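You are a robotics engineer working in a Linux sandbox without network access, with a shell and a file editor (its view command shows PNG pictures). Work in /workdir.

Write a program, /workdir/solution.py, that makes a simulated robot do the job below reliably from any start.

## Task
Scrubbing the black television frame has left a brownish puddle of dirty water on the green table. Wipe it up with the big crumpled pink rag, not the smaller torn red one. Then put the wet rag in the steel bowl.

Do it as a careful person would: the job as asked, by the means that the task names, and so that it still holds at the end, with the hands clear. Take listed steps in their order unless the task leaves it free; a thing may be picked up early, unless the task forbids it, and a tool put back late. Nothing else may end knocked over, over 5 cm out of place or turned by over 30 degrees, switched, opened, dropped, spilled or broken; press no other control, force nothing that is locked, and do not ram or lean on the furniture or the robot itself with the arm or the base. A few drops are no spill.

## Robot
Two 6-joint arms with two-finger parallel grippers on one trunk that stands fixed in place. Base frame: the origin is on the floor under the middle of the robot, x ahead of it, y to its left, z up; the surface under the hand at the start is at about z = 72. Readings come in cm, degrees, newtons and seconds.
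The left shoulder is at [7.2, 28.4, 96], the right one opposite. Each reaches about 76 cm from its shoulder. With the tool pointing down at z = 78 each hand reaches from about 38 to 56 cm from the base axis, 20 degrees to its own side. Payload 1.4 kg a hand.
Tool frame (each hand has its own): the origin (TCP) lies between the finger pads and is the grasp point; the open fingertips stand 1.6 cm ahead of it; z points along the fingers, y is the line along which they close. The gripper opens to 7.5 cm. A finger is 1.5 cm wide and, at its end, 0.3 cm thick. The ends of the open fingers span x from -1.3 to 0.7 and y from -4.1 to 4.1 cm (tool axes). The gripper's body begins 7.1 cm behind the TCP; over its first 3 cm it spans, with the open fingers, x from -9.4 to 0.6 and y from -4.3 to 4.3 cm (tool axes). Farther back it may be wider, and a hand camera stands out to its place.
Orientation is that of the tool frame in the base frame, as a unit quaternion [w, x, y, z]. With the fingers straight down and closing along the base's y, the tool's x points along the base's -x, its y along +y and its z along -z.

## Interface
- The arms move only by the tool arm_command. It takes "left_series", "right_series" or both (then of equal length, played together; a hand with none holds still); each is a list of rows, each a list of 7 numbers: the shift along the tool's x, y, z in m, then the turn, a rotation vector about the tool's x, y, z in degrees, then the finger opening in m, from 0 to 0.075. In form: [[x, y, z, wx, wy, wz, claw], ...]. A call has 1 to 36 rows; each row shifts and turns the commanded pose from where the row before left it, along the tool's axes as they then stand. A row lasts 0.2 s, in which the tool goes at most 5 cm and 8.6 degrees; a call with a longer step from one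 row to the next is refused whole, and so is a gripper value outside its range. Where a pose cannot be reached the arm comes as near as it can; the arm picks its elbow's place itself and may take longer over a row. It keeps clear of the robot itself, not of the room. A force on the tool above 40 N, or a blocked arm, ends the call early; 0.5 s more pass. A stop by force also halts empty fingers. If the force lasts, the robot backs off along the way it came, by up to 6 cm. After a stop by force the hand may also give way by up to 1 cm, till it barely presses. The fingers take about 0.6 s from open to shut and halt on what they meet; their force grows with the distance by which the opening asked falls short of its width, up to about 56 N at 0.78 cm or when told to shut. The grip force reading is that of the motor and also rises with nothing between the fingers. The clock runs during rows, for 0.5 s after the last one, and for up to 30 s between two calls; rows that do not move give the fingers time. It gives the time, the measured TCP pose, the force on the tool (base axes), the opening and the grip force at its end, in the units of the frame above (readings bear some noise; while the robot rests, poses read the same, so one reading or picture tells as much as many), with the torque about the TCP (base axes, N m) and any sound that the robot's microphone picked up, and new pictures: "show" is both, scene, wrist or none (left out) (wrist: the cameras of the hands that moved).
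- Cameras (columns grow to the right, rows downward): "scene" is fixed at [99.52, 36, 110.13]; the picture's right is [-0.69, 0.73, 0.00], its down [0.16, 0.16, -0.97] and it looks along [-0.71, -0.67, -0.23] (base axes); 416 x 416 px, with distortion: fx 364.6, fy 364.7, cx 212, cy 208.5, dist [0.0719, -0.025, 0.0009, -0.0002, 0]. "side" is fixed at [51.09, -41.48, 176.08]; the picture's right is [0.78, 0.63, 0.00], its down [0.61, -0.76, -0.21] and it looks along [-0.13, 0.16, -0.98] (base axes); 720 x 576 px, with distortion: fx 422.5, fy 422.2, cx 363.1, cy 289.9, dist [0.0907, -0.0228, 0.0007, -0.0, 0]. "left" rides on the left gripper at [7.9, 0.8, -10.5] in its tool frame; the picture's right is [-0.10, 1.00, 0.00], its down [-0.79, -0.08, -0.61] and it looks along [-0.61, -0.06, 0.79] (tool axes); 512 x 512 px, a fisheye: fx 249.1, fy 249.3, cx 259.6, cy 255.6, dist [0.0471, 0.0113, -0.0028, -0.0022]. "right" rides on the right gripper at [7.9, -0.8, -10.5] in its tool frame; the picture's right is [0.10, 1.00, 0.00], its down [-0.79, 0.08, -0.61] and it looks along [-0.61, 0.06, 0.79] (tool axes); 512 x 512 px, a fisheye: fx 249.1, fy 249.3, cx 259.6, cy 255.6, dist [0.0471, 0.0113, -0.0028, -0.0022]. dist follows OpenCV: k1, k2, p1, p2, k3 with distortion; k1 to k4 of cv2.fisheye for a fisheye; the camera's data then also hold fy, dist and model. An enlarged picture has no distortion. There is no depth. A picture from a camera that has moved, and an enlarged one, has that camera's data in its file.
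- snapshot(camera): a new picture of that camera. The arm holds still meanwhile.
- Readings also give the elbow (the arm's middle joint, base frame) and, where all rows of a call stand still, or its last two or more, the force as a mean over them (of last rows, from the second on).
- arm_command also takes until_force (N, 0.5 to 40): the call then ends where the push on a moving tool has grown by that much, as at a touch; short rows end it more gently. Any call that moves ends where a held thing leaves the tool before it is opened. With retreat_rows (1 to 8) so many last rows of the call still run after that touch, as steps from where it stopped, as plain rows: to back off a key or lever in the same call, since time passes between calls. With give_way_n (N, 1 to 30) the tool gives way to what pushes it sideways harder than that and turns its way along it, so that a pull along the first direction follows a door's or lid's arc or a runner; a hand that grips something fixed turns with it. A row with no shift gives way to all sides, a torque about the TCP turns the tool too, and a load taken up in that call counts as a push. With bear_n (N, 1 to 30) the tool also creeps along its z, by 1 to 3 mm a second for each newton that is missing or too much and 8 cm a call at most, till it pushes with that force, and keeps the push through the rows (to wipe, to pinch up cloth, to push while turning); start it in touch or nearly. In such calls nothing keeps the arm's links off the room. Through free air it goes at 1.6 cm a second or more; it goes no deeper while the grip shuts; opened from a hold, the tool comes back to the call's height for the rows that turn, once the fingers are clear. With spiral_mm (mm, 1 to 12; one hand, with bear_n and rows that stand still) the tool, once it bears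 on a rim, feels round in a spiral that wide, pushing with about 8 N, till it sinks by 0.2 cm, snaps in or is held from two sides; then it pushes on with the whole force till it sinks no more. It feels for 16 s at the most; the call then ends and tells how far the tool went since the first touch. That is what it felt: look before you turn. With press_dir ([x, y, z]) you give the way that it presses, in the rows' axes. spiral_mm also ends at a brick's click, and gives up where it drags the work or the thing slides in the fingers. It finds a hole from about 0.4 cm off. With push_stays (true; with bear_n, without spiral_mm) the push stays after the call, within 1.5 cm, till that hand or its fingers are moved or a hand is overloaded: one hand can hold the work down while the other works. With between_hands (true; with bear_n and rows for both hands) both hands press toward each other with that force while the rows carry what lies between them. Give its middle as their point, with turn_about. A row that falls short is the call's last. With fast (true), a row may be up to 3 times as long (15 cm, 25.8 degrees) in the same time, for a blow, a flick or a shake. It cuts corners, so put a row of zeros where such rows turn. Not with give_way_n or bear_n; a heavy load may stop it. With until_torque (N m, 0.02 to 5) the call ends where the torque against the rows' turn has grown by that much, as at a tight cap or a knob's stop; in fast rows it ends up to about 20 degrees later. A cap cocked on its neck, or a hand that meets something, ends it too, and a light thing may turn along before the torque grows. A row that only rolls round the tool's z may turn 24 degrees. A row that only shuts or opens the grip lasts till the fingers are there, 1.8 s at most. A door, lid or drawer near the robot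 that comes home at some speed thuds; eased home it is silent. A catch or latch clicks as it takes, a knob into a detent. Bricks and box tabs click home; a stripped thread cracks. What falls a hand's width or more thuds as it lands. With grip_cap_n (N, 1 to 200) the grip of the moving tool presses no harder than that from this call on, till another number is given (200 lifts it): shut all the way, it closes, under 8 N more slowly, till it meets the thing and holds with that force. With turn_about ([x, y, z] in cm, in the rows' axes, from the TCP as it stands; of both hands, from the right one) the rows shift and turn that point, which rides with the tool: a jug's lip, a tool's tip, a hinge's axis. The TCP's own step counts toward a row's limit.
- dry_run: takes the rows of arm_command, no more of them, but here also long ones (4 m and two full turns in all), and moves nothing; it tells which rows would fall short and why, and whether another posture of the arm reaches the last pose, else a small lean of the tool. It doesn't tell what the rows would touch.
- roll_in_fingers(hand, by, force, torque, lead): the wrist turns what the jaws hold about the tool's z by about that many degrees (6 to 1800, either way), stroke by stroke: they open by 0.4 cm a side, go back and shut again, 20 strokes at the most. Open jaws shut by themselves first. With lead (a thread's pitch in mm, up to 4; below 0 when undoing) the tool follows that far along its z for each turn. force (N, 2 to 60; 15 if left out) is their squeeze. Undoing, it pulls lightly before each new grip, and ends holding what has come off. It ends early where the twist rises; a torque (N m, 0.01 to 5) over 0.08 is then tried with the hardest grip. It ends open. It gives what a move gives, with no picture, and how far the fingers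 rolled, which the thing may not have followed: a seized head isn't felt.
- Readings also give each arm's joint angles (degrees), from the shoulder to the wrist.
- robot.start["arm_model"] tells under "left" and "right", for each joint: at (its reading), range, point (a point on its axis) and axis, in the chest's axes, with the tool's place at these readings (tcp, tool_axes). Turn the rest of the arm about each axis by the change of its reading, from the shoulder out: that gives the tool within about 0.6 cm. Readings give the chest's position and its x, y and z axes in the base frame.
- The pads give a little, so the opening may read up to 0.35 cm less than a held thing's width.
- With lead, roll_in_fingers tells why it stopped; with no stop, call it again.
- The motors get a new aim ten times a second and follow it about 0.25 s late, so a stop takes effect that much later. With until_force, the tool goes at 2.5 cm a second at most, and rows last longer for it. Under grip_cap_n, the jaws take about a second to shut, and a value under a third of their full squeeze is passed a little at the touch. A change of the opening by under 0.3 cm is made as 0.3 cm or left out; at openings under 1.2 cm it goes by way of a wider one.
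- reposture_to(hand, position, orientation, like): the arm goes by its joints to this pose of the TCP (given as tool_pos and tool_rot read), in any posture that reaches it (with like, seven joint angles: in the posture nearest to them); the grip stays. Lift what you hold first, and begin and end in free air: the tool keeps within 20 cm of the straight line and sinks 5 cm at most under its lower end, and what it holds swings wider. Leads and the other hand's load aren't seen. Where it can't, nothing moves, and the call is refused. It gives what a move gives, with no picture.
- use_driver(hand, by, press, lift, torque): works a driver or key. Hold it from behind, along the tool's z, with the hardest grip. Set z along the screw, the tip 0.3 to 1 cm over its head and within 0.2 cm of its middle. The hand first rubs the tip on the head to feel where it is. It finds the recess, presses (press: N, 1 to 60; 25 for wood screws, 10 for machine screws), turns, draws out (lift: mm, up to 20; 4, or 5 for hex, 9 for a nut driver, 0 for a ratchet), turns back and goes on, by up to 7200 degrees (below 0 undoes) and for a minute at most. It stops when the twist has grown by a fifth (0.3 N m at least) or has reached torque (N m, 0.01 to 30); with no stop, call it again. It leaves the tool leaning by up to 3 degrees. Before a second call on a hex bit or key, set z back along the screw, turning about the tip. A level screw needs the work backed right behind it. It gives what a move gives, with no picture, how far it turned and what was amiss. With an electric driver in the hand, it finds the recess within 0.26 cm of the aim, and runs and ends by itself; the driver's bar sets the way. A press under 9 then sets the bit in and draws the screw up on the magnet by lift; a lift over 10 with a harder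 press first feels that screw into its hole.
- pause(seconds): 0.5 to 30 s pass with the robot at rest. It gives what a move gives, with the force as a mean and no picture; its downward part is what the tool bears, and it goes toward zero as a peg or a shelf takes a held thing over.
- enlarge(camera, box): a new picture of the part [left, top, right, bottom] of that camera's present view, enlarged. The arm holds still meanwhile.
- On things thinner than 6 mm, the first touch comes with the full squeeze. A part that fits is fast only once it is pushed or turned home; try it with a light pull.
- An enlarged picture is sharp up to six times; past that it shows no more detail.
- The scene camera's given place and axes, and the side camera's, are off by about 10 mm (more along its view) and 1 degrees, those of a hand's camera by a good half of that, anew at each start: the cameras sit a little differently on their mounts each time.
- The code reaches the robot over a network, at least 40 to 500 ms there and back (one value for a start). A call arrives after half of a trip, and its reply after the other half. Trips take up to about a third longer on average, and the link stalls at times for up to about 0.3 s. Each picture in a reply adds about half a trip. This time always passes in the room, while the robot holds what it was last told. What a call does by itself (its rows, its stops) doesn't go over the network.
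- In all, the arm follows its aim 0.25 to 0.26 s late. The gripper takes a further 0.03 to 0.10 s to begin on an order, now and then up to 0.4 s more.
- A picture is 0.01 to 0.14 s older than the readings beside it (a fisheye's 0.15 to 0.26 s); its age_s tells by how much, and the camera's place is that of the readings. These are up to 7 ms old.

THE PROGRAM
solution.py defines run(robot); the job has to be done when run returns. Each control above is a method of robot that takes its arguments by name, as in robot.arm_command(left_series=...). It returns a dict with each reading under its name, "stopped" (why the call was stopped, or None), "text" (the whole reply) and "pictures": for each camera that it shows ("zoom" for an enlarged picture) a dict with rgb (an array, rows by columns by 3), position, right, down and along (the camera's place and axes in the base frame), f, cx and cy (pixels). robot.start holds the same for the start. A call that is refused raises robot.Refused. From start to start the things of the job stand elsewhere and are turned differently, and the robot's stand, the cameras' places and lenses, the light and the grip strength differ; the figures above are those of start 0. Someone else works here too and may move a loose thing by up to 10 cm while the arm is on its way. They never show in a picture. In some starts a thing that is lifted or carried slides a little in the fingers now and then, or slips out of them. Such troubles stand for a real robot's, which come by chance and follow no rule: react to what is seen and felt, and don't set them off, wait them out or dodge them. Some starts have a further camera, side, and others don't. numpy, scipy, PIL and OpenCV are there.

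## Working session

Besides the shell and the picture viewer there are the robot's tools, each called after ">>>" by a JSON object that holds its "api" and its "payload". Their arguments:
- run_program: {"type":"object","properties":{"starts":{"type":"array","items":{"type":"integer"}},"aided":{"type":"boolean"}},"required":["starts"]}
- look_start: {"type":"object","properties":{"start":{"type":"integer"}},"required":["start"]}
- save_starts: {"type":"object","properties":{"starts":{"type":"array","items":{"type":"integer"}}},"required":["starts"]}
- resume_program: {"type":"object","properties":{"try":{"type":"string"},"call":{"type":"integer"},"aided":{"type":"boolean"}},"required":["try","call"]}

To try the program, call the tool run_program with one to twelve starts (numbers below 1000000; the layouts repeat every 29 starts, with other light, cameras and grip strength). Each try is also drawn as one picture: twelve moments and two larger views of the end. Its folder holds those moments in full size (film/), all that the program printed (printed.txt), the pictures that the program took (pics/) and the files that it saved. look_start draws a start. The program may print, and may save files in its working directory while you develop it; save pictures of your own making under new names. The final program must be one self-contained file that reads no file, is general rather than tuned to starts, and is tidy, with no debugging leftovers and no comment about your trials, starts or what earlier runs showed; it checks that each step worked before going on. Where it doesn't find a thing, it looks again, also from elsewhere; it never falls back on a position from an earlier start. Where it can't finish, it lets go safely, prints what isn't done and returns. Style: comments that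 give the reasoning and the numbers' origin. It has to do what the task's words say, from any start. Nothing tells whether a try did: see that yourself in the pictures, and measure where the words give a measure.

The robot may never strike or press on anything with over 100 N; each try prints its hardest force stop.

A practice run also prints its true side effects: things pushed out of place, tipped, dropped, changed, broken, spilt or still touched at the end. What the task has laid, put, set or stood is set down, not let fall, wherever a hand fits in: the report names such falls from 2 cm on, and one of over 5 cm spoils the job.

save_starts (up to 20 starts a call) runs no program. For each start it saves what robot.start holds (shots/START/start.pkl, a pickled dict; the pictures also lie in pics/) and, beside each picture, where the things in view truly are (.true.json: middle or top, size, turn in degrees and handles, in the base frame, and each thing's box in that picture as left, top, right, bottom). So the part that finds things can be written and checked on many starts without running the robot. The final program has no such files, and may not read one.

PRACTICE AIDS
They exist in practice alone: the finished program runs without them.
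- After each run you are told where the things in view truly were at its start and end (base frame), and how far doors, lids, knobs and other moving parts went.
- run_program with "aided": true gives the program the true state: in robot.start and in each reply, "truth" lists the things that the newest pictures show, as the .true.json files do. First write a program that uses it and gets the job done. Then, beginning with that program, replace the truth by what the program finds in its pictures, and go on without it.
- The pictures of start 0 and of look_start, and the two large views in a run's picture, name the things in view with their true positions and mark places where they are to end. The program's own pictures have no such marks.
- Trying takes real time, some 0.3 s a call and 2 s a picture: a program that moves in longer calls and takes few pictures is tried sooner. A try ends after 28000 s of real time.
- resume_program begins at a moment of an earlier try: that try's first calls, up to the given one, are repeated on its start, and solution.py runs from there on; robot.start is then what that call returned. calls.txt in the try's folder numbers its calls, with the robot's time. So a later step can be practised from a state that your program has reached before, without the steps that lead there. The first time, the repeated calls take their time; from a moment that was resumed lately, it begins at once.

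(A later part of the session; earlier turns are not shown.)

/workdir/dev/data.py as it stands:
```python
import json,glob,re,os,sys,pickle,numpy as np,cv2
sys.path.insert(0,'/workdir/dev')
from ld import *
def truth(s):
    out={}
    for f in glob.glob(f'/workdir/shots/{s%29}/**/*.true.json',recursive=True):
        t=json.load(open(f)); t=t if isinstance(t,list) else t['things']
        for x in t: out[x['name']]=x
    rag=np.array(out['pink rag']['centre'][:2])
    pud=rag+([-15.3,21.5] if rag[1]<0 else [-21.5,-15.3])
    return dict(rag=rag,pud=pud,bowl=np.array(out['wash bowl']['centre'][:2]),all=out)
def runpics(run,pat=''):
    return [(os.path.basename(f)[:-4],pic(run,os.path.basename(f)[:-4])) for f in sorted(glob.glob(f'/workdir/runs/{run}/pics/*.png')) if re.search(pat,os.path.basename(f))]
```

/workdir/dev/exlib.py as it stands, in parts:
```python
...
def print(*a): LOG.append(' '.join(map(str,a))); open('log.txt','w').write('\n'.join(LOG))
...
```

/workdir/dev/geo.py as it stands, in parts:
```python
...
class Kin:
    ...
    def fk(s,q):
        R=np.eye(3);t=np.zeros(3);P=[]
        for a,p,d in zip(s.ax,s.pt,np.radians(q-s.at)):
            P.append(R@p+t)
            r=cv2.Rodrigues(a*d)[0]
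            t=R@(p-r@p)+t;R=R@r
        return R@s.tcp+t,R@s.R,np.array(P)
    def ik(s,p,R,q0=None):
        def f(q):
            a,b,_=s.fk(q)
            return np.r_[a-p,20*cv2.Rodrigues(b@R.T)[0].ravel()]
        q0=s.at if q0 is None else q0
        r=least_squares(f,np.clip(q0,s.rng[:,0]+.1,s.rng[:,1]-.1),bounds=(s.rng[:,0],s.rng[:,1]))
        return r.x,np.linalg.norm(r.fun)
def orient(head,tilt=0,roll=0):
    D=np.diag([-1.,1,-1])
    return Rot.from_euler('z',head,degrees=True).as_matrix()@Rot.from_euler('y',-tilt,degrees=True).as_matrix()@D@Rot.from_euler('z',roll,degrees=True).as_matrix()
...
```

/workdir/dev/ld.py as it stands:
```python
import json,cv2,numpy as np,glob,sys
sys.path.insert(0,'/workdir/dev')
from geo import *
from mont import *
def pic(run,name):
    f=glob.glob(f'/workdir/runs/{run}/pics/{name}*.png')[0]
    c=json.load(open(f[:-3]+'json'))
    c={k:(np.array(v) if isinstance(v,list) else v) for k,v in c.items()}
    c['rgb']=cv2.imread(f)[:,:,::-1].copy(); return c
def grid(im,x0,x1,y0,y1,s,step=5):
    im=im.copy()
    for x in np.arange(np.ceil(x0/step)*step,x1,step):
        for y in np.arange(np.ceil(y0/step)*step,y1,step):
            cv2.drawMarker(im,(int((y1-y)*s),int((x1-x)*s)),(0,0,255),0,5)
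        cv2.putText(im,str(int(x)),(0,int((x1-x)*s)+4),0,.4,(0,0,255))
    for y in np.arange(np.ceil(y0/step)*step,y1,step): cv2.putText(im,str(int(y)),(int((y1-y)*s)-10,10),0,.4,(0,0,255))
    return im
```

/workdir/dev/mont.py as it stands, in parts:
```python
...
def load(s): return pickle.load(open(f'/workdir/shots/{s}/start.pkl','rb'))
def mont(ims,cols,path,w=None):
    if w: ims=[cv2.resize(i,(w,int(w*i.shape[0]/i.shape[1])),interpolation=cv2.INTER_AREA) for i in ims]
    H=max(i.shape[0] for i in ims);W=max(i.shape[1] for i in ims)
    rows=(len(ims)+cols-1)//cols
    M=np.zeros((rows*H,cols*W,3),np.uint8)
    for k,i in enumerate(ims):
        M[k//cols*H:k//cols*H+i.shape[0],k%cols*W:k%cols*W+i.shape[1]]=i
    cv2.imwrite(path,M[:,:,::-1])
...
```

View /workdir/dev/m.png

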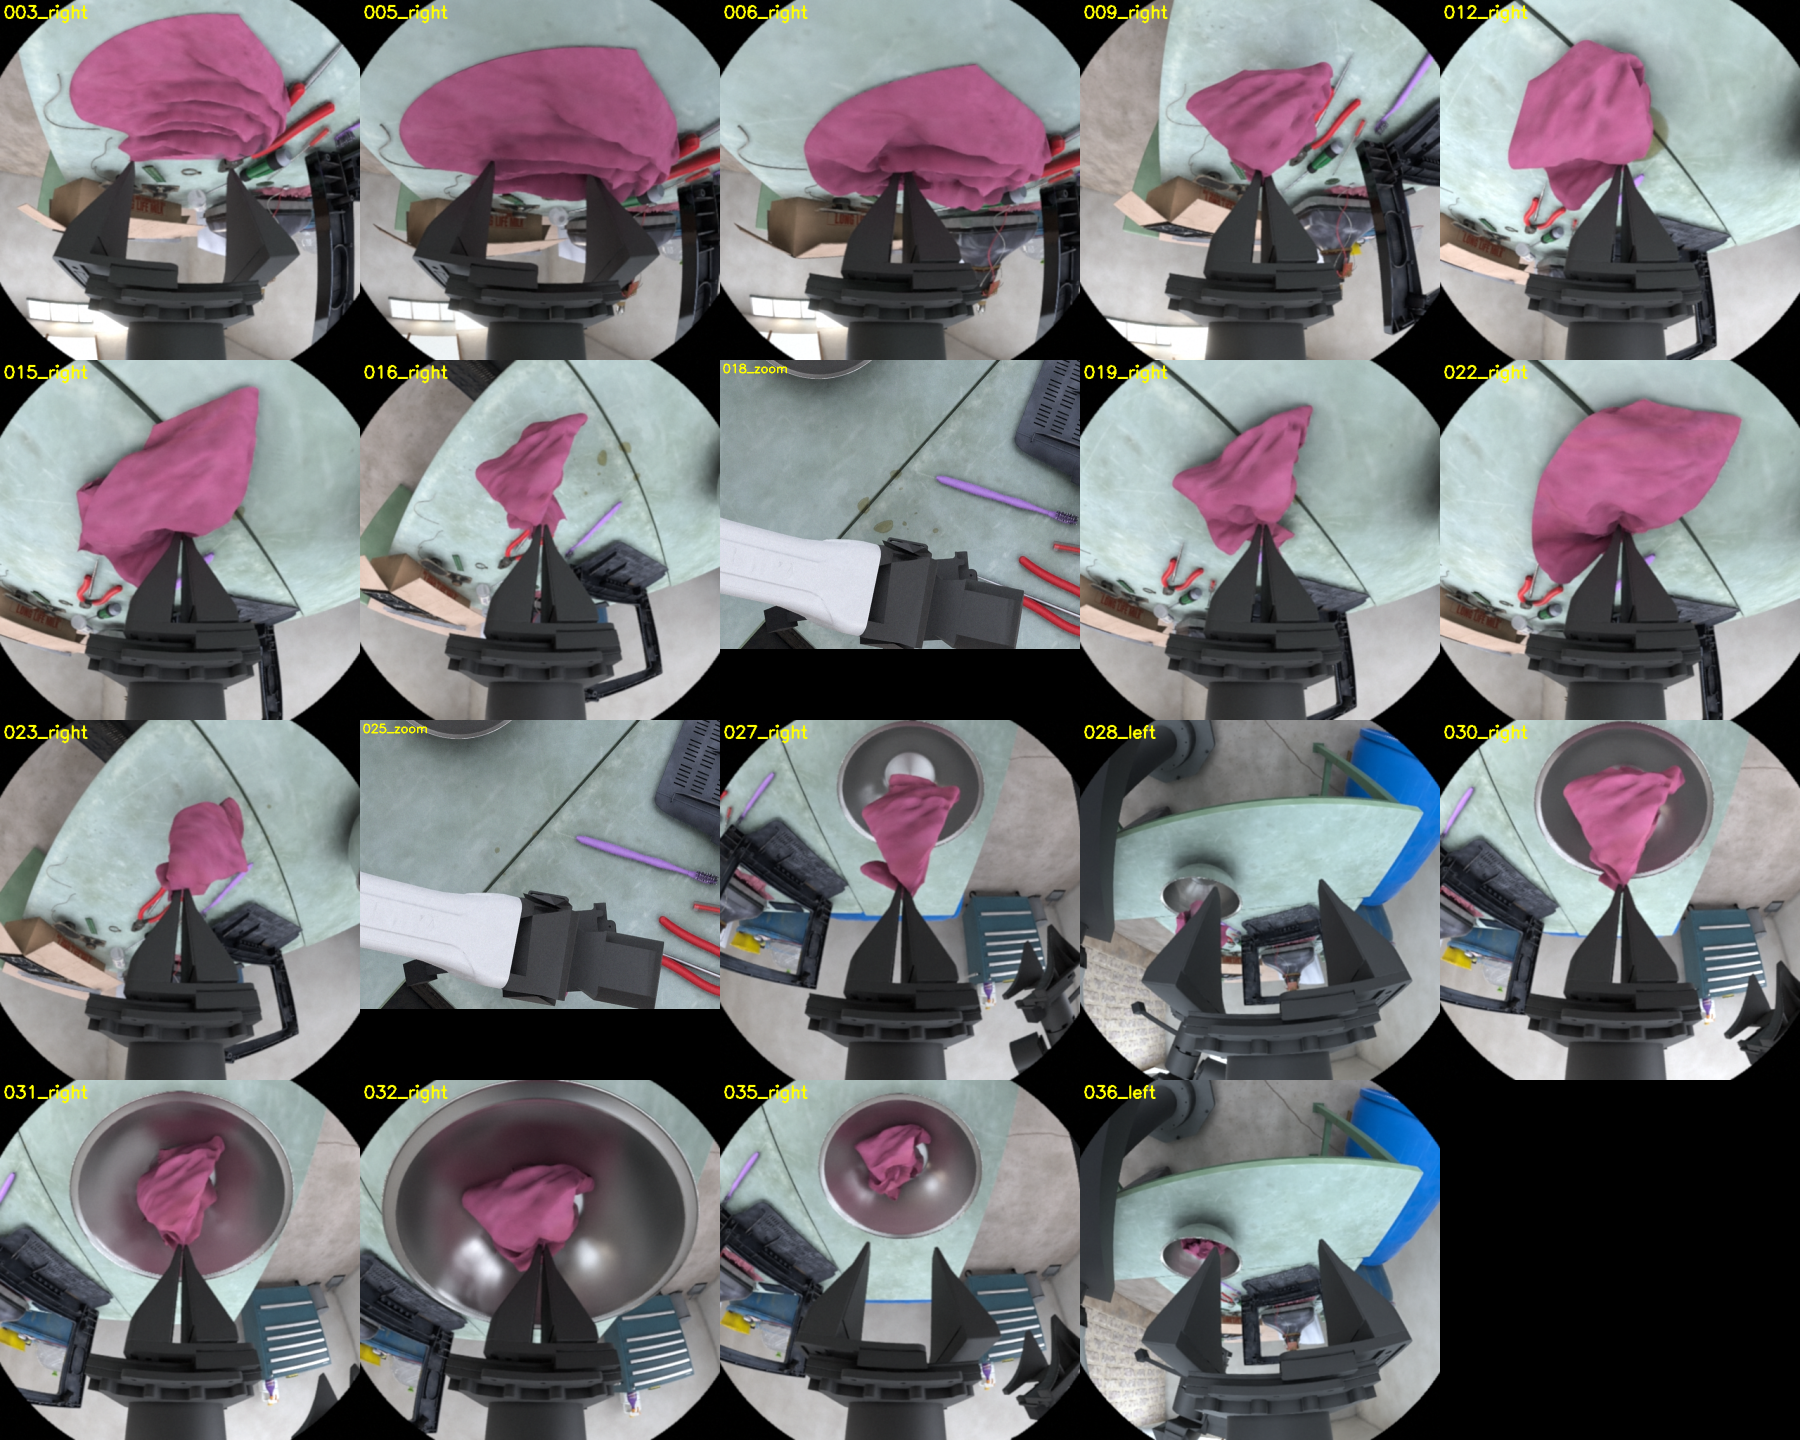

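```bash
cd /workdir; cat > dev/see.py <<'E'
# ---------------------------------------------------------------- seeing

def project(cam, points):
    """Pixel columns and rows of base-frame points; far off the picture where not in view."""
    d = np.asarray(points, float) - cam['position']
    x, y, z = d @ cam['right'], d @ cam['down'], d @ cam['along']
    k = cam.get('dist')
    if cam.get('model') == 'fisheye':
        r = np.hypot(x, y) + 1e-9
        t = np.arctan2(r, z)
        s = t * (1 + k[0] * t**2 + k[1] * t**4 + k[2] * t**6 + k[3] * t**8) / r
        u, v, ok = x * s, y * s, t < 1.08  # the image circle ends a little beyond this angle
    else:
        ok, z = z > 1, np.maximum(z, 1e-3)
        u, v = x / z, y / z
        if k is not None:
            r2 = u * u + v * v
            ok &= r2 < 1.6  # farther out the distortion polynomial folds back
            g = 1 + k[0] * r2 + k[1] * r2**2 + k[4] * r2**3
            u, v = (u * g + 2 * k[2] * u * v + k[3] * (r2 + 2 * u * u),
                    v * g + k[2] * (r2 + 2 * v * v) + 2 * k[3] * u * v)
    return (np.where(ok, cam['cx'] + cam['f'] * u, -1e3),
            np.where(ok, cam['cy'] + cam.get('fy', cam['f']) * v, -1e3))


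def disc(radius_px):
    n = 2 * int(round(radius_px)) + 1
    return cv2.getStructuringElement(cv2.MORPH_ELLIPSE, (n, n))


def opened(mask, radius_px):
    return cv2.morphologyEx(mask.astype('u1'), cv2.MORPH_OPEN, disc(radius_px)) > 0


def grown(mask, radius_px):
    return cv2.dilate(mask.astype('u1'), disc(radius_px)) > 0


def blobs(mask, least_px):
    """The connected parts of a mask, largest first."""
    n, labels, stats, _ = cv2.connectedComponentsWithStats(mask.astype('u1'))
    order = sorted(range(1, n), key=lambda i: -stats[i, cv2.CC_STAT_AREA])
    return [labels == i for i in order if stats[i, cv2.CC_STAT_AREA] >= least_px]


class Picture:
    """A picture as log colour ratios against the table's own green.

    The channels are red/green, blue/green and brightness. Taking off the table's values
    removes the exposure and the colour cast, which differ between cameras.
    """

    def __init__(self, cam):
        self.cam = cam
        log = np.log(cv2.GaussianBlur(np.asarray(cam['rgb']).astype('f4'), (0, 0), 1.0) + 8)
        self.tones = np.dstack([log[..., 0] - log[..., 1], log[..., 2] - log[..., 1], log[..., 1]])
        near = Plan(self, (45, 0), (30, 60), TABLE_Z, 1)
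        green = (near.seen & (near.light > 4.3) & (abs(near.blue) < 0.15)
                 & (near.red > -0.3) & (near.red < -0.02))
        if green.sum() > 50:
            green &= near.red <= np.percentile(near.red[green], 75)  # drop greenish floor
            self.tones -= [np.median(c[green]) for c in (near.red, near.blue, near.light)]
        else:
            self.tones -= (-0.09, -0.01, 5.35)  # the table under neutral light

    def sample(self, points):
        """The three channels at base-frame points, and which of the points are in view."""
        u, v = project(self.cam, points)
        rows, cols = self.tones.shape[:2]
        values = cv2.remap(self.tones, u.astype('f4'), v.astype('f4'), cv2.INTER_LINEAR)
        return values, (u >= 0) & (v >= 0) & (u <= cols - 1) & (v <= rows - 1)


class Plan:
    """A picture redrawn as seen from straight above, for things lying at height z."""

    def __init__(self, picture, middle, half, z, px_per_cm):
        half = np.broadcast_to(half, 2)
        axes = [np.arange(m - h, m + h, 1 / px_per_cm) for m, h in zip(middle, half)]
        self.xy = np.dstack(np.meshgrid(*axes, indexing='ij'))
        self.scale = px_per_cm
        points = np.dstack([self.xy, np.full(self.xy.shape[:2], z)])
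        values, self.seen = picture.sample(points)
        self.red, self.blue, self.light = values.transpose(2, 0, 1)

    def area(self, mask):
        return mask.sum() / self.scale**2

    def table(self):
        return self.seen & table_colour(self.red, self.blue, self.light)

    def pink(self):
        return self.seen & rag_colour(self.red, self.blue)


def table_colour(red, blue, light):
    # Neutral grey (steel, floor) lies about 0.09 redder than the table: split halfway.
    return (red < 0.045) & (red > -0.12) & (abs(blue) < 0.12) & (light > -1.0)


def rag_colour(red, blue):
    # The pink rag has a hue of 27.5 +- 2 degrees here and a strength of 0.55 or more;
    # the red rag has 18 degrees, red tool handles 5, the purple brush over 45.
    hue = np.degrees(np.arctan2(blue, red))
    return (hue > 23) & (hue < 38) & (np.hypot(red, blue) > 0.45)


def find_rag(picture, middle=(50, 0), half=(40, 80)):
    """The biggest pink patch on the table as (plan, mask), or None."""
    plan = Plan(picture, middle, half, TABLE_Z + 1, 2)
    mask = cv2.morphologyEx(plan.pink().astype('u1'), cv2.MORPH_CLOSE, disc(1))
    found = blobs(opened(mask, 2), 30 * plan.scale**2)  # even rolled up it covers 30 cm2
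    return (plan, found[0]) if found else None


def find_puddle(picture, middle=(45, 0), half=(30, 65)):
    """The points of the biggest brown patch that has bare table around it, or None."""
    plan = Plan(picture, middle, half, TABLE_Z, 3)
    # The water is 0.26 less blue, 0.10 redder and 0.35 darker than the table.
    brown = (plan.seen & (plan.blue < -0.13) & (plan.red > 0.02) & (plan.red < 0.2)
             & (plan.light > -1.2))
    table = plan.table()
    brown = cv2.morphologyEx(opened(brown, 1).astype('u1'), cv2.MORPH_CLOSE, disc(2))
    for patch in blobs(brown, 8 * plan.scale**2):
        ring = grown(patch, 3 * plan.scale) & ~grown(patch, plan.scale)
        if plan.area(patch) < 200 and table[ring].mean() > 0.5:
            return plan.xy[patch]
    return None


def find_bowl(picture, middle=(40, 0), half=(35, 65)):
    """The middle of the bowl's rim, or None.

    Redrawn at the rim's height, the rim is a circle with no green inside it and green
    around it (the outer wall mirrors the table). A ring filter proposes places, and a
    circle through the edge of the green confirms one.
    """
    plan = Plan(picture, middle, half, RIM_Z, 1.5)
    table, seen = plan.table().astype('f4'), plan.seen.astype('f4')
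    n = int((BOWL_R + 4) * plan.scale)
    away = np.hypot(*np.mgrid[-n:n + 1, -n:n + 1]) / plan.scale

    def green_share(inner, outer):
        ring = ((away >= inner) & (away <= outer)).astype('f4')
        total = lambda image: cv2.filter2D(image, -1, ring, borderType=cv2.BORDER_CONSTANT)
        return total(table) / np.maximum(total(seen), 0.4 * ring.sum())

    score = green_share(BOWL_R + 0.3, BOWL_R + 2.5) - 2 * green_share(0, BOWL_R - 1)
    best = None
    for _ in range(4):
        peak = np.unravel_index(score.argmax(), score.shape)
        if score[peak] < 0.1:
            break
        fit = fit_rim(picture, plan.xy[peak])
        if fit and (best is None or fit[0] > best[0]):
            best = fit
        score[np.linalg.norm(plan.xy - plan.xy[peak], axis=2) < 5] = -1
    if best is None or best[0] < 0.3:
        return None
    # A rim that looks too big is nearer to the camera than thought: scale its distance.
    support, centre, radius = best
    eye = np.asarray(picture.cam['position'][:2])
    return eye + (centre - eye) * BOWL_R / radius, support, radius


def fit_rim(picture, guess):
    """(share of the circumference that fits, centre, radius) near a guess, or None."""
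    angles = np.linspace(0, 2 * np.pi, 90, endpoint=False)
    radii = np.arange(BOWL_R - 5, BOWL_R + 5, 0.1)
    rays = np.c_[np.cos(angles), np.sin(angles)]
    xy = guess + rays[:, None] * radii[None, :, None]
    values, seen = picture.sample(np.dstack([xy, np.full(xy.shape[:2], RIM_Z)]))
    red, blue, light = values.transpose(2, 0, 1)
    green = seen & table_colour(red, blue, light)
    steel = seen & ~green & ~rag_colour(red, blue) & (light > -1.2)  # not rag, not finger
    span = 8  # 0.8 cm of steel, then as much of green
    mean = lambda mask: np.lib.stride_tricks.sliding_window_view(mask, span, axis=1).mean(2)
    step = mean(steel)[:, :-span] + mean(green)[:, span:]
    edge = xy[np.arange(len(rays)), step.argmax(1) + span][step.max(1) > 1.5]
    if len(edge) < 15:
        return None
    rng = np.random.default_rng(0)
    best = np.zeros(len(edge), bool)
    for _ in range(150):
        centre, radius = circle_through(edge[rng.choice(len(edge), 3, replace=False)])
        close = abs(np.linalg.norm(edge - centre, axis=1) - radius) < 0.3
        if abs(radius / BOWL_R - 1) < 0.17 and close.sum() > best.sum():
            best = close
    if best.sum() < 15:
        return None
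    return (best.sum() / len(rays), *circle_through(edge[best]))


def circle_through(points):
    lhs = np.c_[2 * points, np.ones(len(points))]
    x, y, k = np.linalg.lstsq(lhs, (points**2).sum(1), rcond=None)[0]
    return np.array([x, y]), np.sqrt(max(k + x * x + y * y, 1e-6))
E
cat > dev/t1.py <<'E'
import sys,time; sys.path.insert(0,'/workdir/dev')
from data import *
TABLE_Z=72.;RIM_Z=81.;BOWL_R=10.
exec(open('/workdir/dev/see.py').read())
def f(v): return '     -     ' if v is None else '%5.1f,%5.1f'%tuple(v)
def one(c,t):
    P=Picture(c);r=find_rag(P);p=find_puddle(P);b=find_bowl(P)
    return (f(r and r[0].xy[r[1]].mean(0)-t['rag'])+('(%3d)'%r[0].area(r[1]) if r else '     ')+' P'+f(None if p is None else p.mean(0)-t['pud'])+' B'+f(b and b[0]-t['bowl'])+(' %.2f %4.1f'%b[1:] if b else ' '*10))
if __name__=='__main__':
  t0=time.time()
  for s in range(29):
    st=load(s);t=truth(s);h='right' if t['rag'][1]<0 else 'left';o='left' if h=='right' else 'right'
    print('%2d'%s,' | '.join(one(st['pictures'][c],t) for c in (h,'side','scene')),'| B',one(st['pictures'][o],t).split('B')[1])
  print(time.time()-t0)
E
python3 dev/t1.py
```

```text
 0  -2.5, -3.0(114) P -0.5,  1.3 B -2.1,  0.8 0.71 10.0 |  -0.4, -1.8(290) P -0.7, -0.1 B -0.2, -0.3 0.82  9.9 |  -1.5, -0.9(167) P -0.3, -1.8 B  6.1,  3.8 0.60 11.3 | B  -1.0, -1.3 0.87 10.5
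 1   3.1,  4.6( 65) P  1.2,  0.1 B  0.3, -1.4 0.68 10.7 |   0.2, -0.6(299) P  0.0,  1.4 B  0.2,  0.6 0.80 10.2 |   0.8, -0.2(230) P  1.4,  0.1 B     -                | B  -0.4, -1.9 0.81  9.7
 2  -1.3, -1.7( 79) P  3.3, -1.7 B     -                |   0.6, -0.2(294) P  0.5,  1.3 B  0.4,  0.9 0.67 10.1 |  -1.0,  0.8(207) P -0.1,  0.9 B  3.7,  3.8 0.57 10.8 | B  -0.3, -1.8 0.82 10.6
 3  -1.3,  7.1( 41) P -2.6,  0.2 B -2.5,  0.0 0.73  9.8 |  -0.6, -0.5(290) P -0.6,  1.1 B -0.1,  0.6 0.81 10.0 |  -0.5, -1.1(240) P -0.4, -0.3 B     -                | B  -1.6, -0.6 0.67 11.0
 4   0.8,  7.1( 48) P  0.7,  1.7 B -0.3, -0.1 0.69 10.8 |   0.0, -1.2(294) P -0.4,  0.5 B  0.1,  0.5 0.86 10.1 |  -0.2, -1.8(198) P  1.0, -1.4 B     -                | B  -2.0, -0.2 0.68  9.9
 5  -8.0,  1.9(180) P -5.8,  2.1 B -1.6,  2.1 0.50  9.3 |   0.8, -0.9(301) P  0.4,  0.5 B  0.6,  0.1 0.73 10.0 |   2.1,  2.8(372) P  1.0,  5.3 B -2.4, -7.0 0.46 11.6 | B  -0.9, -3.1 0.78 10.8
 6  -1.0,  5.2( 67) P -1.5, -0.1 B -0.1,  0.2 0.74  9.7 |  -0.3, -1.5(294) P -0.5,  0.1 B  0.0, -0.2 0.87 10.0 |   0.9,  1.8(208) P  1.4,  1.0 B  1.0, -0.4 0.92  9.9 | B  -1.1,  0.1 0.86  9.9
 7   0.7,  3.6(108) P -0.0,  0.3 B -1.0, -0.1 0.83 10.8 |   0.1, -1.9(297) P -0.0, -0.3 B  0.0, -0.2 0.84 10.1 |   0.1,  8.6(195) P     -      B -0.3,  0.5 0.44  9.4 | B  -1.0,  0.4 0.89 10.2
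 8   0.7, -2.7(315) P     -      B  0.2, -1.2 0.89  9.9 |  -1.6, -0.7(256) P -1.7, -0.2 B -1.4, -0.6 1.00 10.0 |   3.1, -2.4(160) P -1.9,  0.4 B  1.1,  1.7 0.57 10.3 | B   0.1, -0.2 0.81 10.1
 9   3.9,  2.1(114) P  1.6, -1.3 B  1.7, -1.0 0.80  9.7 |   0.4, -0.6(281) P  0.2,  1.0 B  0.8,  0.6 0.91 10.0 |  -1.8, -2.2(307) P -1.6, -1.1 B -1.0, -0.6 0.48  9.8 | B  -0.8, -2.3 0.62 10.7
10   2.8,  4.9(108) P  0.4,  0.8 B-35.1,-32.0 0.33  9.8 |  -0.1, -1.5(291) P -0.4,  0.3 B  0.4, -0.4 1.00 10.1 |  -0.5, -1.0(232) P  0.1, -1.1 B     -                | B   0.3, -0.5 0.81 10.2
11  -9.5,  2.9(169) P -5.2,  0.1 B -2.7, -1.4 0.50 11.5 |  -0.5, -1.0(307) P -1.0,  0.8 B -1.2,  0.1 0.87 10.1 |  -0.7,  0.5(188) P -0.3, -1.3 B  1.3, -0.5 0.57 10.4 | B  -0.1,  1.4 0.82  9.8
12  -2.0, -7.0(220) P -0.2, -2.1 B  1.4, -1.1 0.68  9.3 |   0.5, -1.3(275) P  0.4,  0.9 B  0.4, -0.1 0.80  9.9 |  -1.8, -3.0(250) P -0.4, -1.7 B     -                | B   0.3,  0.5 0.96  9.8
13   0.8,  2.9( 89) P  2.8, -0.2 B  1.3, -1.0 0.43 10.5 |  -1.5, -1.5(286) P -1.5,  0.0 B -0.9, -0.3 0.80 10.0 |  -0.8,  6.0(168) P     -      B -0.1,  1.4 0.46  9.8 | B  -0.8, -2.2 0.81 10.2
14  -3.2,  0.9( 65) P  1.2,  0.1 B -0.7,  1.5 0.60 10.6 |   2.3, -1.1(292) P  0.8, -1.5 B  1.0, -0.9 0.81 10.0 |  -1.3,  3.2(356) P -4.0,  2.7 B  0.8, -0.3 0.51 10.8 | B  -0.4, -2.4 0.89  9.8
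15   3.2,  1.5(162) P  2.5, -2.5 B  2.7, -0.4 0.99 10.3 |   1.6, -0.2(212) P -0.5, -0.1 B -0.2, -0.4 1.00 10.0 |  -1.6, -0.9(262) P -2.2,  0.6 B     -                | B  -0.4,  0.7 0.80  9.7
16   3.0,  4.1( 61) P  0.6, -0.7 B     -                |  -0.6, -1.1(289) P -1.0,  0.5 B -0.5,  0.1 0.87 10.0 |   2.6, -3.0(171) P     -      B  2.2,  0.6 0.50 10.1 | B  -1.1, -0.9 0.88 10.4
17   1.1,  2.6( 53) P  0.3, -2.3 B  1.4, -1.8 0.76  9.8 |  -0.9, -1.9(298) P -1.2, -0.1 B -0.7, -0.3 0.97 10.0 |   0.3,  2.5(236) P -0.1,  1.6 B  0.6,  1.5 0.74 10.2 | B   1.6,  2.0 0.80  9.4
18   0.0,  5.3( 97) P -0.8,  0.4 B -1.0, -0.5 0.79  9.6 |   1.7, -3.0(294) P  1.3, -1.6 B  1.4, -1.4 0.71 10.1 |  -1.1,  0.6(276) P -2.1,  3.2 B     -                | B  -0.8,  0.3 0.91 10.0
19   0.0,  5.5( 61) P -1.2,  0.1 B -0.9, -0.4 0.84 10.0 |   0.3, -2.4(301) P  0.9,  0.4 B  0.7, -0.8 0.88 10.0 |  -3.3, -0.8(214) P -2.3, -0.8 B  1.3,  2.6 0.63 10.7 | B  -1.1, -1.5 0.82 10.1
20  -2.4,  5.0( 58) P -2.5, -0.6 B -0.4, -0.1 0.83  9.7 |  -0.0, -1.5(298) P -0.8,  0.3 B -0.1, -0.3 0.80 10.1 |  -0.4, -1.3(231) P -0.6,  0.0 B     -                | B  -0.9, -1.0 0.88 11.3
21   1.3, -1.7(239) P  0.6, -2.7 B  1.7, -1.0 0.69  9.4 |  -0.4, -1.8(298) P -0.9, -0.1 B -0.6, -0.6 0.89 10.1 |  -1.1, -1.3(198) P -0.1, -1.3 B  2.0,  0.1 0.53 10.2 | B  -0.6,  0.2 0.87 10.5
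22   4.0, -3.3(206) P  1.6, -1.6 B  0.4,  1.5 0.51 11.7 |   3.6, -1.8(223) P  1.1, -0.5 B  1.1, -0.0 0.79 10.0 |   1.5,  3.0(347) P -0.4,  2.3 B  5.6, -3.8 0.47 11.2 | B   1.3,  0.4 0.92  9.7
23      -           P  1.9,  1.1 B  0.5, -0.1 0.69 10.8 |   0.5, -1.4(295) P  0.0, -0.0 B  0.2, -0.6 0.79 10.0 |   0.2, -0.8(222) P  1.0, -1.8 B     -                | B   0.4,  0.2 0.80 10.1
24  -3.0,  1.4(213) P     -      B -0.4,  0.7 0.94  9.6 |   0.2, -0.2(285) P  0.1,  1.3 B  0.2,  1.2 0.94 10.0 |   0.1,  1.9(203) P  0.6,  1.2 B  2.4,  2.3 0.69 10.4 | B   0.7, -1.3 0.66 10.2
25   4.7,  3.6(136) P  1.9,  0.0 B  0.3, -1.1 0.62 10.2 |   0.3, -0.5(278) P  0.2,  0.4 B  0.6,  0.1 0.66 10.0 |  -3.4, -2.3(294) P -2.6, -1.8 B -1.0,  0.1 0.72  9.6 | B  -0.7, -1.1 0.94 10.3
26   0.5, -0.5(274) P  0.2,  0.2 B  0.0, -0.6 1.00 10.3 |   1.7, -0.6(294) P  1.2,  0.9 B  1.2,  0.6 1.00 10.1 |  -6.5, -6.8(189) P -5.5, -5.7 B  0.3, -0.5 0.52 11.3 | B  -0.4, -0.3 0.60 11.2
27  -9.2, -6.8( 33) P -0.6, -0.4 B  1.0, -0.3 0.70 10.5 |  -1.1, -1.0(289) P -1.7,  0.6 B -1.1,  0.2 0.79 10.0 |  -1.5, -1.2(254) P -1.8,  0.3 B     -                | B   0.3, -1.0 0.92 10.2
28  -2.1,  1.5(230) P     -      B -1.7, -0.3 1.00  9.4 |  -0.9, -1.9(296) P -1.1, -0.2 B -0.5, -0.1 0.81 10.2 |  -1.7, -1.7(238) P -1.5, -0.2 B -0.4, -0.8 0.52 10.1 | B  -0.1,  0.7 0.80  9.6
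4.582545757293701
```

```bash
cd /workdir; cat > dev/t2.py <<'E'
from t1 import *
for d in sorted(glob.glob('/workdir/runs/007*')):
    s=int(d.split('start')[1]);t=truth(s)
    bw=[np.array(eval(re.search(r"'wash bowl', (\[.*?\])",l).group(1))[:2]) if 'wash bowl' in l else None for l in open(d+'/printed.txt') if l.startswith('TRUTH')]
    ps=[(n,c) for n,c in runpics(os.path.basename(d)) if not n.startswith('000') and 'scene' not in n]
    out=[]
    for k,(n,c) in enumerate(ps[:7]):
        if bw[k] is not None: t['bowl']=bw[k]
        o=one(c,t);R,o=o.split(' P');P,B=o.split(' B')
        out.append({0:'B'+B,1:'R'+R+' P'+P+' B'+B,2:'P'+P,3:'R'+R,4:'R'+R,5:'B'+B,6:'B'+B}[k])
    print(s,'|'.join(out))
E
cd dev; python3 t2.py
```

```text
29 B  0.1,  3.3 0.49 11.7|R  1.3, -1.1(252) P  0.7,  0.3 B  0.0, -0.0 0.46  9.2|P -0.7,  0.6|R  0.7, -2.2(303)|R -1.2,  0.0(245)|B -0.2,  1.0 0.87  9.8|B -0.5,  0.0 0.70  9.3
31 B  0.4,  1.9 0.51 11.1|R  3.2, -2.4(346) P  3.0,  0.9 B  1.9,  0.5 0.53 10.8|P  1.1,  0.4|R  5.4, -3.5(458)|R  5.5, -2.3(476)|B  0.4,  1.7 0.93 10.7|B  0.2,  1.4 0.73 10.6
36 B -0.6, -0.0 0.61 10.0|R  0.1,  0.0(270) P  0.7,  0.5 B  0.8, -0.2 0.39 10.0|P  0.0, -0.1|R  1.1, -2.3(311)|R  0.4, -1.3(290)|B -0.2,  0.6 1.00  9.9|B  0.1,  0.1 0.74  9.3
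42 B -0.4, -1.9 0.49  9.8|R  2.4, -0.0(324) P  3.1,  2.2 B  2.2,  0.8 0.48 10.8|P  1.9,  1.3|R  5.1, -2.1(400)|R  5.5, -1.6(405)|B -0.3,  3.3 0.78 10.4|B  1.0,  4.7 0.59 10.1
43 B -1.9,  5.6 0.48  8.7|R  7.1, -4.7(118) P  3.0, -0.6 B  2.0,  0.5 0.54 10.4|P  0.0, -0.3|R  4.9,  1.7(362)|R  0.3, -0.9(236)|B -0.6, -2.1 0.83 10.3|B -0.7, -0.5 0.68  9.6
49 B  0.5,  0.9 0.67 10.6|R -0.4, -0.1(267) P  0.9,  0.6 B  1.9,  0.7 0.37 10.0|P -0.1,  0.5|R  1.4, -1.7(302)|R -0.1, -0.2(255)|B -0.0,  0.7 0.92  9.9|B  0.5,  0.5 0.77  9.0
51 B  1.9,  0.5 0.80 10.0|R  7.3, -2.7(239) P  3.4, -1.5 B  0.9,  1.2 0.47 11.8|P  0.4, -0.5|R  4.9,  0.7(344)|R  2.6,  0.4(309)|B     -               |B -1.0, -1.1 0.58  9.9
55 B     -               |R -0.8,  0.9(265) P -0.3,  0.5 B -0.1,  0.1 0.53  9.9|P     -     |R -0.3, -0.8(282)|R -0.6, -0.3(268)|B -0.1,  0.5 0.88  9.8|B  0.2,  0.6 0.53  9.4
72 B -1.8,  2.3 0.50  9.3|R  3.4, -0.0(241) P  1.7, -1.0 B  0.7,  0.1 0.54 10.6|P  0.5, -0.5|R  4.1,  0.9(346)|R  3.8,  0.2(348)|B -0.3, -1.6 0.82 10.4|B -0.5, -1.3 0.66 10.4
80 B  1.8, -1.3 0.71 10.4|R  3.5, -2.7(237) P  1.8, -1.9 B -0.4,  0.7 0.40 11.8|P  0.2, -1.3|R  4.3,  0.0(354)|R  1.7, -0.2(318)|B -2.5, -2.0 0.76 10.8|B -2.3, -1.0 0.60 10.7
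81 B -0.4, -0.3 0.59  9.0|R  0.5, -0.1(298) P  1.3,  1.6 B  0.6, -0.6 0.50 11.3|P -0.0,  0.9|R  3.3, -1.8(384)|R  2.4, -0.4(380)|B -1.1,  1.7 0.73 10.5|B -0.9,  1.5 0.66 10.3
99 B -0.4,  1.2 0.81  9.8|R  2.5, -6.9(332) P  2.4, -1.9 B  2.2, -1.5 0.48 10.5|P  0.7, -0.9|R  2.4, -5.0(383)|R  2.0, -3.5(378)|B  0.8,  1.7 0.82 10.5|B -1.8,  5.7 0.67 10.4
```

```bash
cd /workdir; cat > dev/t3.py <<'E'
from t1 import *
for d in sorted(glob.glob('/workdir/runs/008*')):
    s=int(d.split('start')[1]);t=truth(s)
    ps=[(n,c) for n,c in runpics(os.path.basename(d),'right')]
    out=[]
    for n,c in ps[-5:]:
        b=find_bowl(Picture(c),t['bowl'],20)
        out.append(f(b and b[0]-t['bowl'])+(' %.2f %4.1f z%3d'%(*b[1:],c['position'][2]) if b else ' '*15))
    print('%2d'%s,'|'.join(out),[l.strip() for l in open(d+'/log.txt') if l.startswith('BOWL')][-1],t['bowl'])
E
cd dev; python3 t3.py
```

```text
 0  -1.0,  1.3 0.53 10.5 z104| -0.7,  0.4 0.68 10.4 z 98| -0.5,  0.7 0.68 10.9 z 93| -0.6,  0.6 0.51 11.2 z 87| -0.5,  0.4 0.84 10.8 z101 BOWL [33.0, -9.8, 76.5] [33.  -9.8]
 1  -0.4,  1.8 0.58 10.5 z108| -0.4,  1.1 0.81 10.4 z 98| -0.4,  1.0 0.63 10.5 z 93| -0.6,  0.8 0.56 10.6 z 87| -0.1,  1.2 0.97 11.2 z101 BOWL [42.1, 2.1, 76.5] [42.1  2.1]
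10      -                    | -0.0,  0.2 0.97 10.3 z 98|     -                    |     -                    |  0.1,  0.3 1.00 10.5 z101 BOWL [41.2, -5.5, 76.5] [41.2 -5.5]
12      -                    |  4.7,  3.9 0.44 10.4 z 92|     -                    |  5.4,  4.3 0.46 10.0 z 92|  5.5,  4.2 0.43  9.9 z 93 BOWL [35.2, -9.2, 76.5] [ 30. -12.]
19  -0.8,  0.5 0.59 10.0 z108| -1.1,  0.3 0.90 10.0 z 98| -1.0,  0.3 0.83  9.9 z 92| -1.0,  0.3 0.44  9.6 z 87| -0.9,  0.4 1.00 10.1 z101 BOWL [39.9, -3.3, 76.5] [40.4 -3.7]
25  -0.0,  3.0 0.71 10.5 z104| -0.0,  2.5 0.70 10.3 z 98| -0.3,  2.2 0.67 10.1 z 93| -0.6,  2.1 0.50 10.0 z 88|  0.2,  2.5 0.90 10.7 z102 BOWL [30.7, -8.5, 76.5] [30.7 -8.5]
28   1.1, -1.0 0.79  9.9 z108|  0.9, -1.1 0.98  9.5 z 98|  0.7, -0.9 0.83  9.2 z 93|  0.9, -0.9 0.61  8.8 z 87|  0.8, -1.1 1.00  9.8 z101 BOWL [34.8, -10.5, 76.5] [ 34.8 -10.5]
 3  -0.6, -0.8 0.76 10.2 z104| -0.6, -1.4 0.82  9.9 z 98| -0.3, -1.2 0.82  9.8 z 93| -0.2, -1.2 0.39  9.7 z 87| -0.3, -1.2 1.00 10.4 z101 BOWL [37.8, -3.5, 76.5] [37.8 -3.5]
 4      -                    |     -                    |     -                    |     -                    | -0.4,  2.4 0.37  9.6 z 99 BOWL [37.8, -3.3, 76.5] [38.6 -3.7]
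 5  -0.9, -3.0 0.69  9.7 z108| -0.1, -2.5 0.79  9.3 z 98|  0.6, -1.9 0.73  9.3 z 93|     -                    | -0.1, -2.4 0.90  9.9 z101 BOWL [32.0, -8.3, 76.5] [32.  -8.3]
 8  -0.1,  0.8 0.78 10.3 z108| -0.5,  0.4 0.79 10.3 z 98| -0.6,  0.4 0.86 10.5 z 93| -0.5,  0.5 0.36 10.9 z 87| -0.3,  0.7 0.98 10.7 z101 BOWL [43.4, -4.5, 76.5] [43.4 -4.5]
 9   0.4,  1.9 0.71 10.4 z104|  0.2,  1.6 0.83 10.4 z 98| -0.1,  1.4 0.78 10.4 z 93| -0.5,  1.3 0.48 10.5 z 87|  0.5,  1.6 0.98 10.6 z101 BOWL [31.5, -11.3, 76.5] [ 31.5 -11.3]
```

```bash
cd /workdir/dev; python3 - <<'E'
from data import *
np.set_printoptions(precision=2,suppress=True,linewidth=200)
st=load(1);print(st['arm_model']['right'])
K=Kin(st,'right')
for r,z,t in [(61,72,33),(63,72,33),(63,72,38),(64,72,38),(65,72,40),(63,81,38),(57,95,35),(45,94.5,12),(48,103,28),(50,103,35),(37,73,12),(30,97,20),(25,77,8),(25,103,15),(26,97,30)]:
    q,e=K.ik(np.array([6+r,-30,z]),orient(0,t));p,R,P=K.fk(q)
    print(r,z,t,q,round(e,2),'span',round(np.linalg.norm(P[3]-P[1]),1))
print(P,p,R)
print(np.linalg.norm(P[2]-P[1]),np.linalg.norm(P[3]-P[2]),R.T@(P[3]-p),R.T@(P[4]-p))
E
grep -B1 -A2 "stop=[a-zA-Z]" ../runs/008_start4/log.txt | cut -c1-330 | head -14; grep -B3 -A1 "stop=[a-zA-Z]" ../runs/008_start12/log.txt | grep -v "^  *p"| cut -c1-330 | head -14
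```

```text
{'at': [0.46, -6.18, 0.0, 114.67, 71.27, 89.71, 0.5], 'range': [[-148.0, 173.0], [-88.0, 118.0], [0.0, 0.0], [2.0, 175.0], [-88.0, 88.0], [2.0, 178.0], [-118.0, 118.0]], 'point': [[6.0, -30.0, -4.09], [8.0, -29.98, 0.0], [8.0, -29.98, 0.0], [5.16, -30.0, 26.25], [30.29, -29.8, 24.17], [34.27, -29.77, 16.78], [30.34, -29.79, 13.24]], 'axis': [[0.0, 0.0, 1.0], [-0.0081, 1.0, 0.0], [0.0, 0.0, 0.0], [-0.0081, 1.0, 0.0], [-0.0081, 1.0, 0.0], [-1.0, -0.0081, -0.0042], [0.0041, 0.0051, -1.0]], 'slides': [False, False, False, False, False, False, False], 'tcp': [25.99, -29.72, 0.12], 'tool_axes': [[-1.0, 0.0008, -0.0041], [0.0007, 1.0, 0.0051], [0.0041, 0.0051, -1.0]]}
61 72 33 [-0.01 76.14 45.6  25.26 90.   -0.01] 0.0 span 49.6
63 72 33 [-0.01 91.62 13.77 41.58 90.   -0.01] 0.01 span 51.6
63 72 38 [-0.01 77.6  44.74 19.66 90.   -0.01] 0.0 span 49.7
64 72 38 [-0.01 82.35 34.89 24.76 90.   -0.01] 0.0 span 50.7
65 72 40 [-0.01 84.55 31.3  24.15 90.   -0.01] 0.0 span 51.0
63 81 38 [-0.01 68.92 41.35 31.73 90.   -0.01] 0.0 span 50.1
57 95 35 [-0.01 48.98 45.95 50.07 90.   -0.01] 0.0 span 49.6
45 94.5 12 [-0.01 40.88 56.16 70.96 90.   -0.01] 0.0 span 48.1
48 103 28 [-0.01 34.25 49.92 67.82 90.   -0.01] 0.0 span 49.1
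50 103 35 [-0.01 30.68 58.16 56.16 90.   -0.01] 0.0 span 47.8
37 73 12 [ -0.01  40.82 110.35  16.82  90.    -0.01] 0.0 span 34.4
30 97 20 [ -0.01  -2.72 109.42  53.29  90.    -0.02] 0.0 span 34.7
25 77 8 [ -0.01  18.23 136.82  16.95  90.    -0.02] 0.0 span 24.6
25 103 15 [-0.02 -7.9  99.79 73.11 90.   -0.02] 0.0 span 37.8
26 97 30 [ -0.02 -20.85 126.14  44.71  89.99  -0.02] 0.0 span 28.7
[[  5.98 -29.99  91.92]
 [  7.98 -29.99  96.01]
 [ -1.41 -29.98 120.69]
 [ 23.79 -29.99 120.01]
 [ 30.92 -29.99 115.57]
 [ 29.26 -30.   110.55]] [ 32. -30.  97.] [[-0.87 -0.    0.5 ]
 [ 0.    1.    0.  ]
 [-0.5  -0.   -0.87]]
26.40319109501729 25.216726591689092 [ -4.4    0.01 -24.03] [ -8.35   0.01 -16.63]
        purple toothbrush [67.5, -21.0, 72.8] -25.0
go         t=34.1 cmd=[ 51.6 -32.6  95. ] meas=[ 50.32 -19.18  94.5 ] dR=[ 0.7  1.2 -0.4] F=[-0.4, 1.3, -0.1] w=0.22 g=51.5 stop=stopped in row 12 (r
     TEXT ['stops so far: 1, the hardest at 40 N', 'stopped in row 12 (right hand): the force on the tool passed its limit at 40 N (the readings are from after the stop); the commanded pose is now the measured one']
        pink rag [50.9, -18.5, 87.9] 95.7 [[47.6, -15.6, 87.3], [47.7, -22.9, 91.3], [54.9, -26.5, 78.8], [53.0, -15.2, 78.4]] 0.18
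go         t=48.0 cmd=[ 42.  -30.3  73.5] meas=[ 43.15 -31.56  74.42] dR=[-2.4 -1.7 -0.5] F=[2.9, -2.6, 2.9] w=0.36 g=11.2 stop=
go         t=49.4 cmd=[ 41.  -50.3  88. ] meas=[ 41.84 -30.59  81.03] dR=[-0.6  1.2  0.1] F=[0.0, 1.0, -1.9] w=0.32 g=10.4 stop=stopped in row 5 (ri
     TEXT ['stops so far: 1, the hardest at 40 N', 'stopped in row 5 (right hand): the force on the tool passed its limit at 40 N (the readings are from after the stop); the commanded pose is now the measured one']
--
go         t=50.7 cmd=[ 41.  -50.3  94. ] meas=[ 41.45 -30.48  86.36] dR=[-0.3  3.   0.3] F=[3.6, -1.0, -1.4] w=0.32 g=10.6 stop=
     TEXT ['stops so far: 1, the hardest at 40 N']
go         t=53.3 cmd=[ 30. -12.  97.] meas=[35.64 -8.37 88.78] dR=[ -1.5  -1.9 -20.4] F=[0.1, 0.4, 0.9] w=0.32 g=9.8 stop=stopped in row 10 (r
     TEXT ['stops so far: 2, the hardest at 40 N', 'stopped in row 10 (right hand): the force on the tool passed its limit at 40 N (the readings are from after the stop); the commanded pose is now the measured one']
```

```bash
cd /workdir/dev; cat > t4.py <<'E'
from t1 import *
ims=[]
for s in (29,31,43,51,55,80):
    t=truth(s);c=pic(f'007_start{s}','002');P=Picture(c)
    sg=np.sign(t['rag'][1]);pl=Plan(P,(55,38*sg),(35,40),72,4)
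    u,v=project(c,np.dstack([pl.xy,np.full(pl.xy.shape[:2],72)]))
    im=cv2.remap(c['rgb'],u.astype('f4'),v.astype('f4'),1)
    dark=opened(pl.seen&(pl.light<-.9)&~pl.pink()&(v<235),6)
    im[dark]=im[dark]//2+np.array([0,0,127],'u1');im[v>235]//=2
    ims.append(im[::-1,::-1].copy())
for s in (3,1,0,12,25,9):
  for n,c in runpics(f'008_start{s}','right')[1:]:
    t=truth(s)
    if abs(c['position'][1]-t['pud'][1]+11)<4 and c['position'][2]>94 and c['position'][0]<t['pud'][0]-6:
        P=Picture(c);pl=Plan(P,t['pud'],(14,16),72,10)
        u,v=project(c,np.dstack([pl.xy,np.full(pl.xy.shape[:2],72)]))
        im=cv2.remap(c['rgb'],u.astype('f4'),v.astype('f4'),1)
        ims.append(im[::-1,::-1].copy())
        ims.append(np.clip(128+np.dstack([pl.red*0+pl.blue*600]*3),0,255).astype('u1')[::-1,::-1].copy());break
mont(ims,6,'m.png')
E
python3 t4.py
```

```text
(no output)
```

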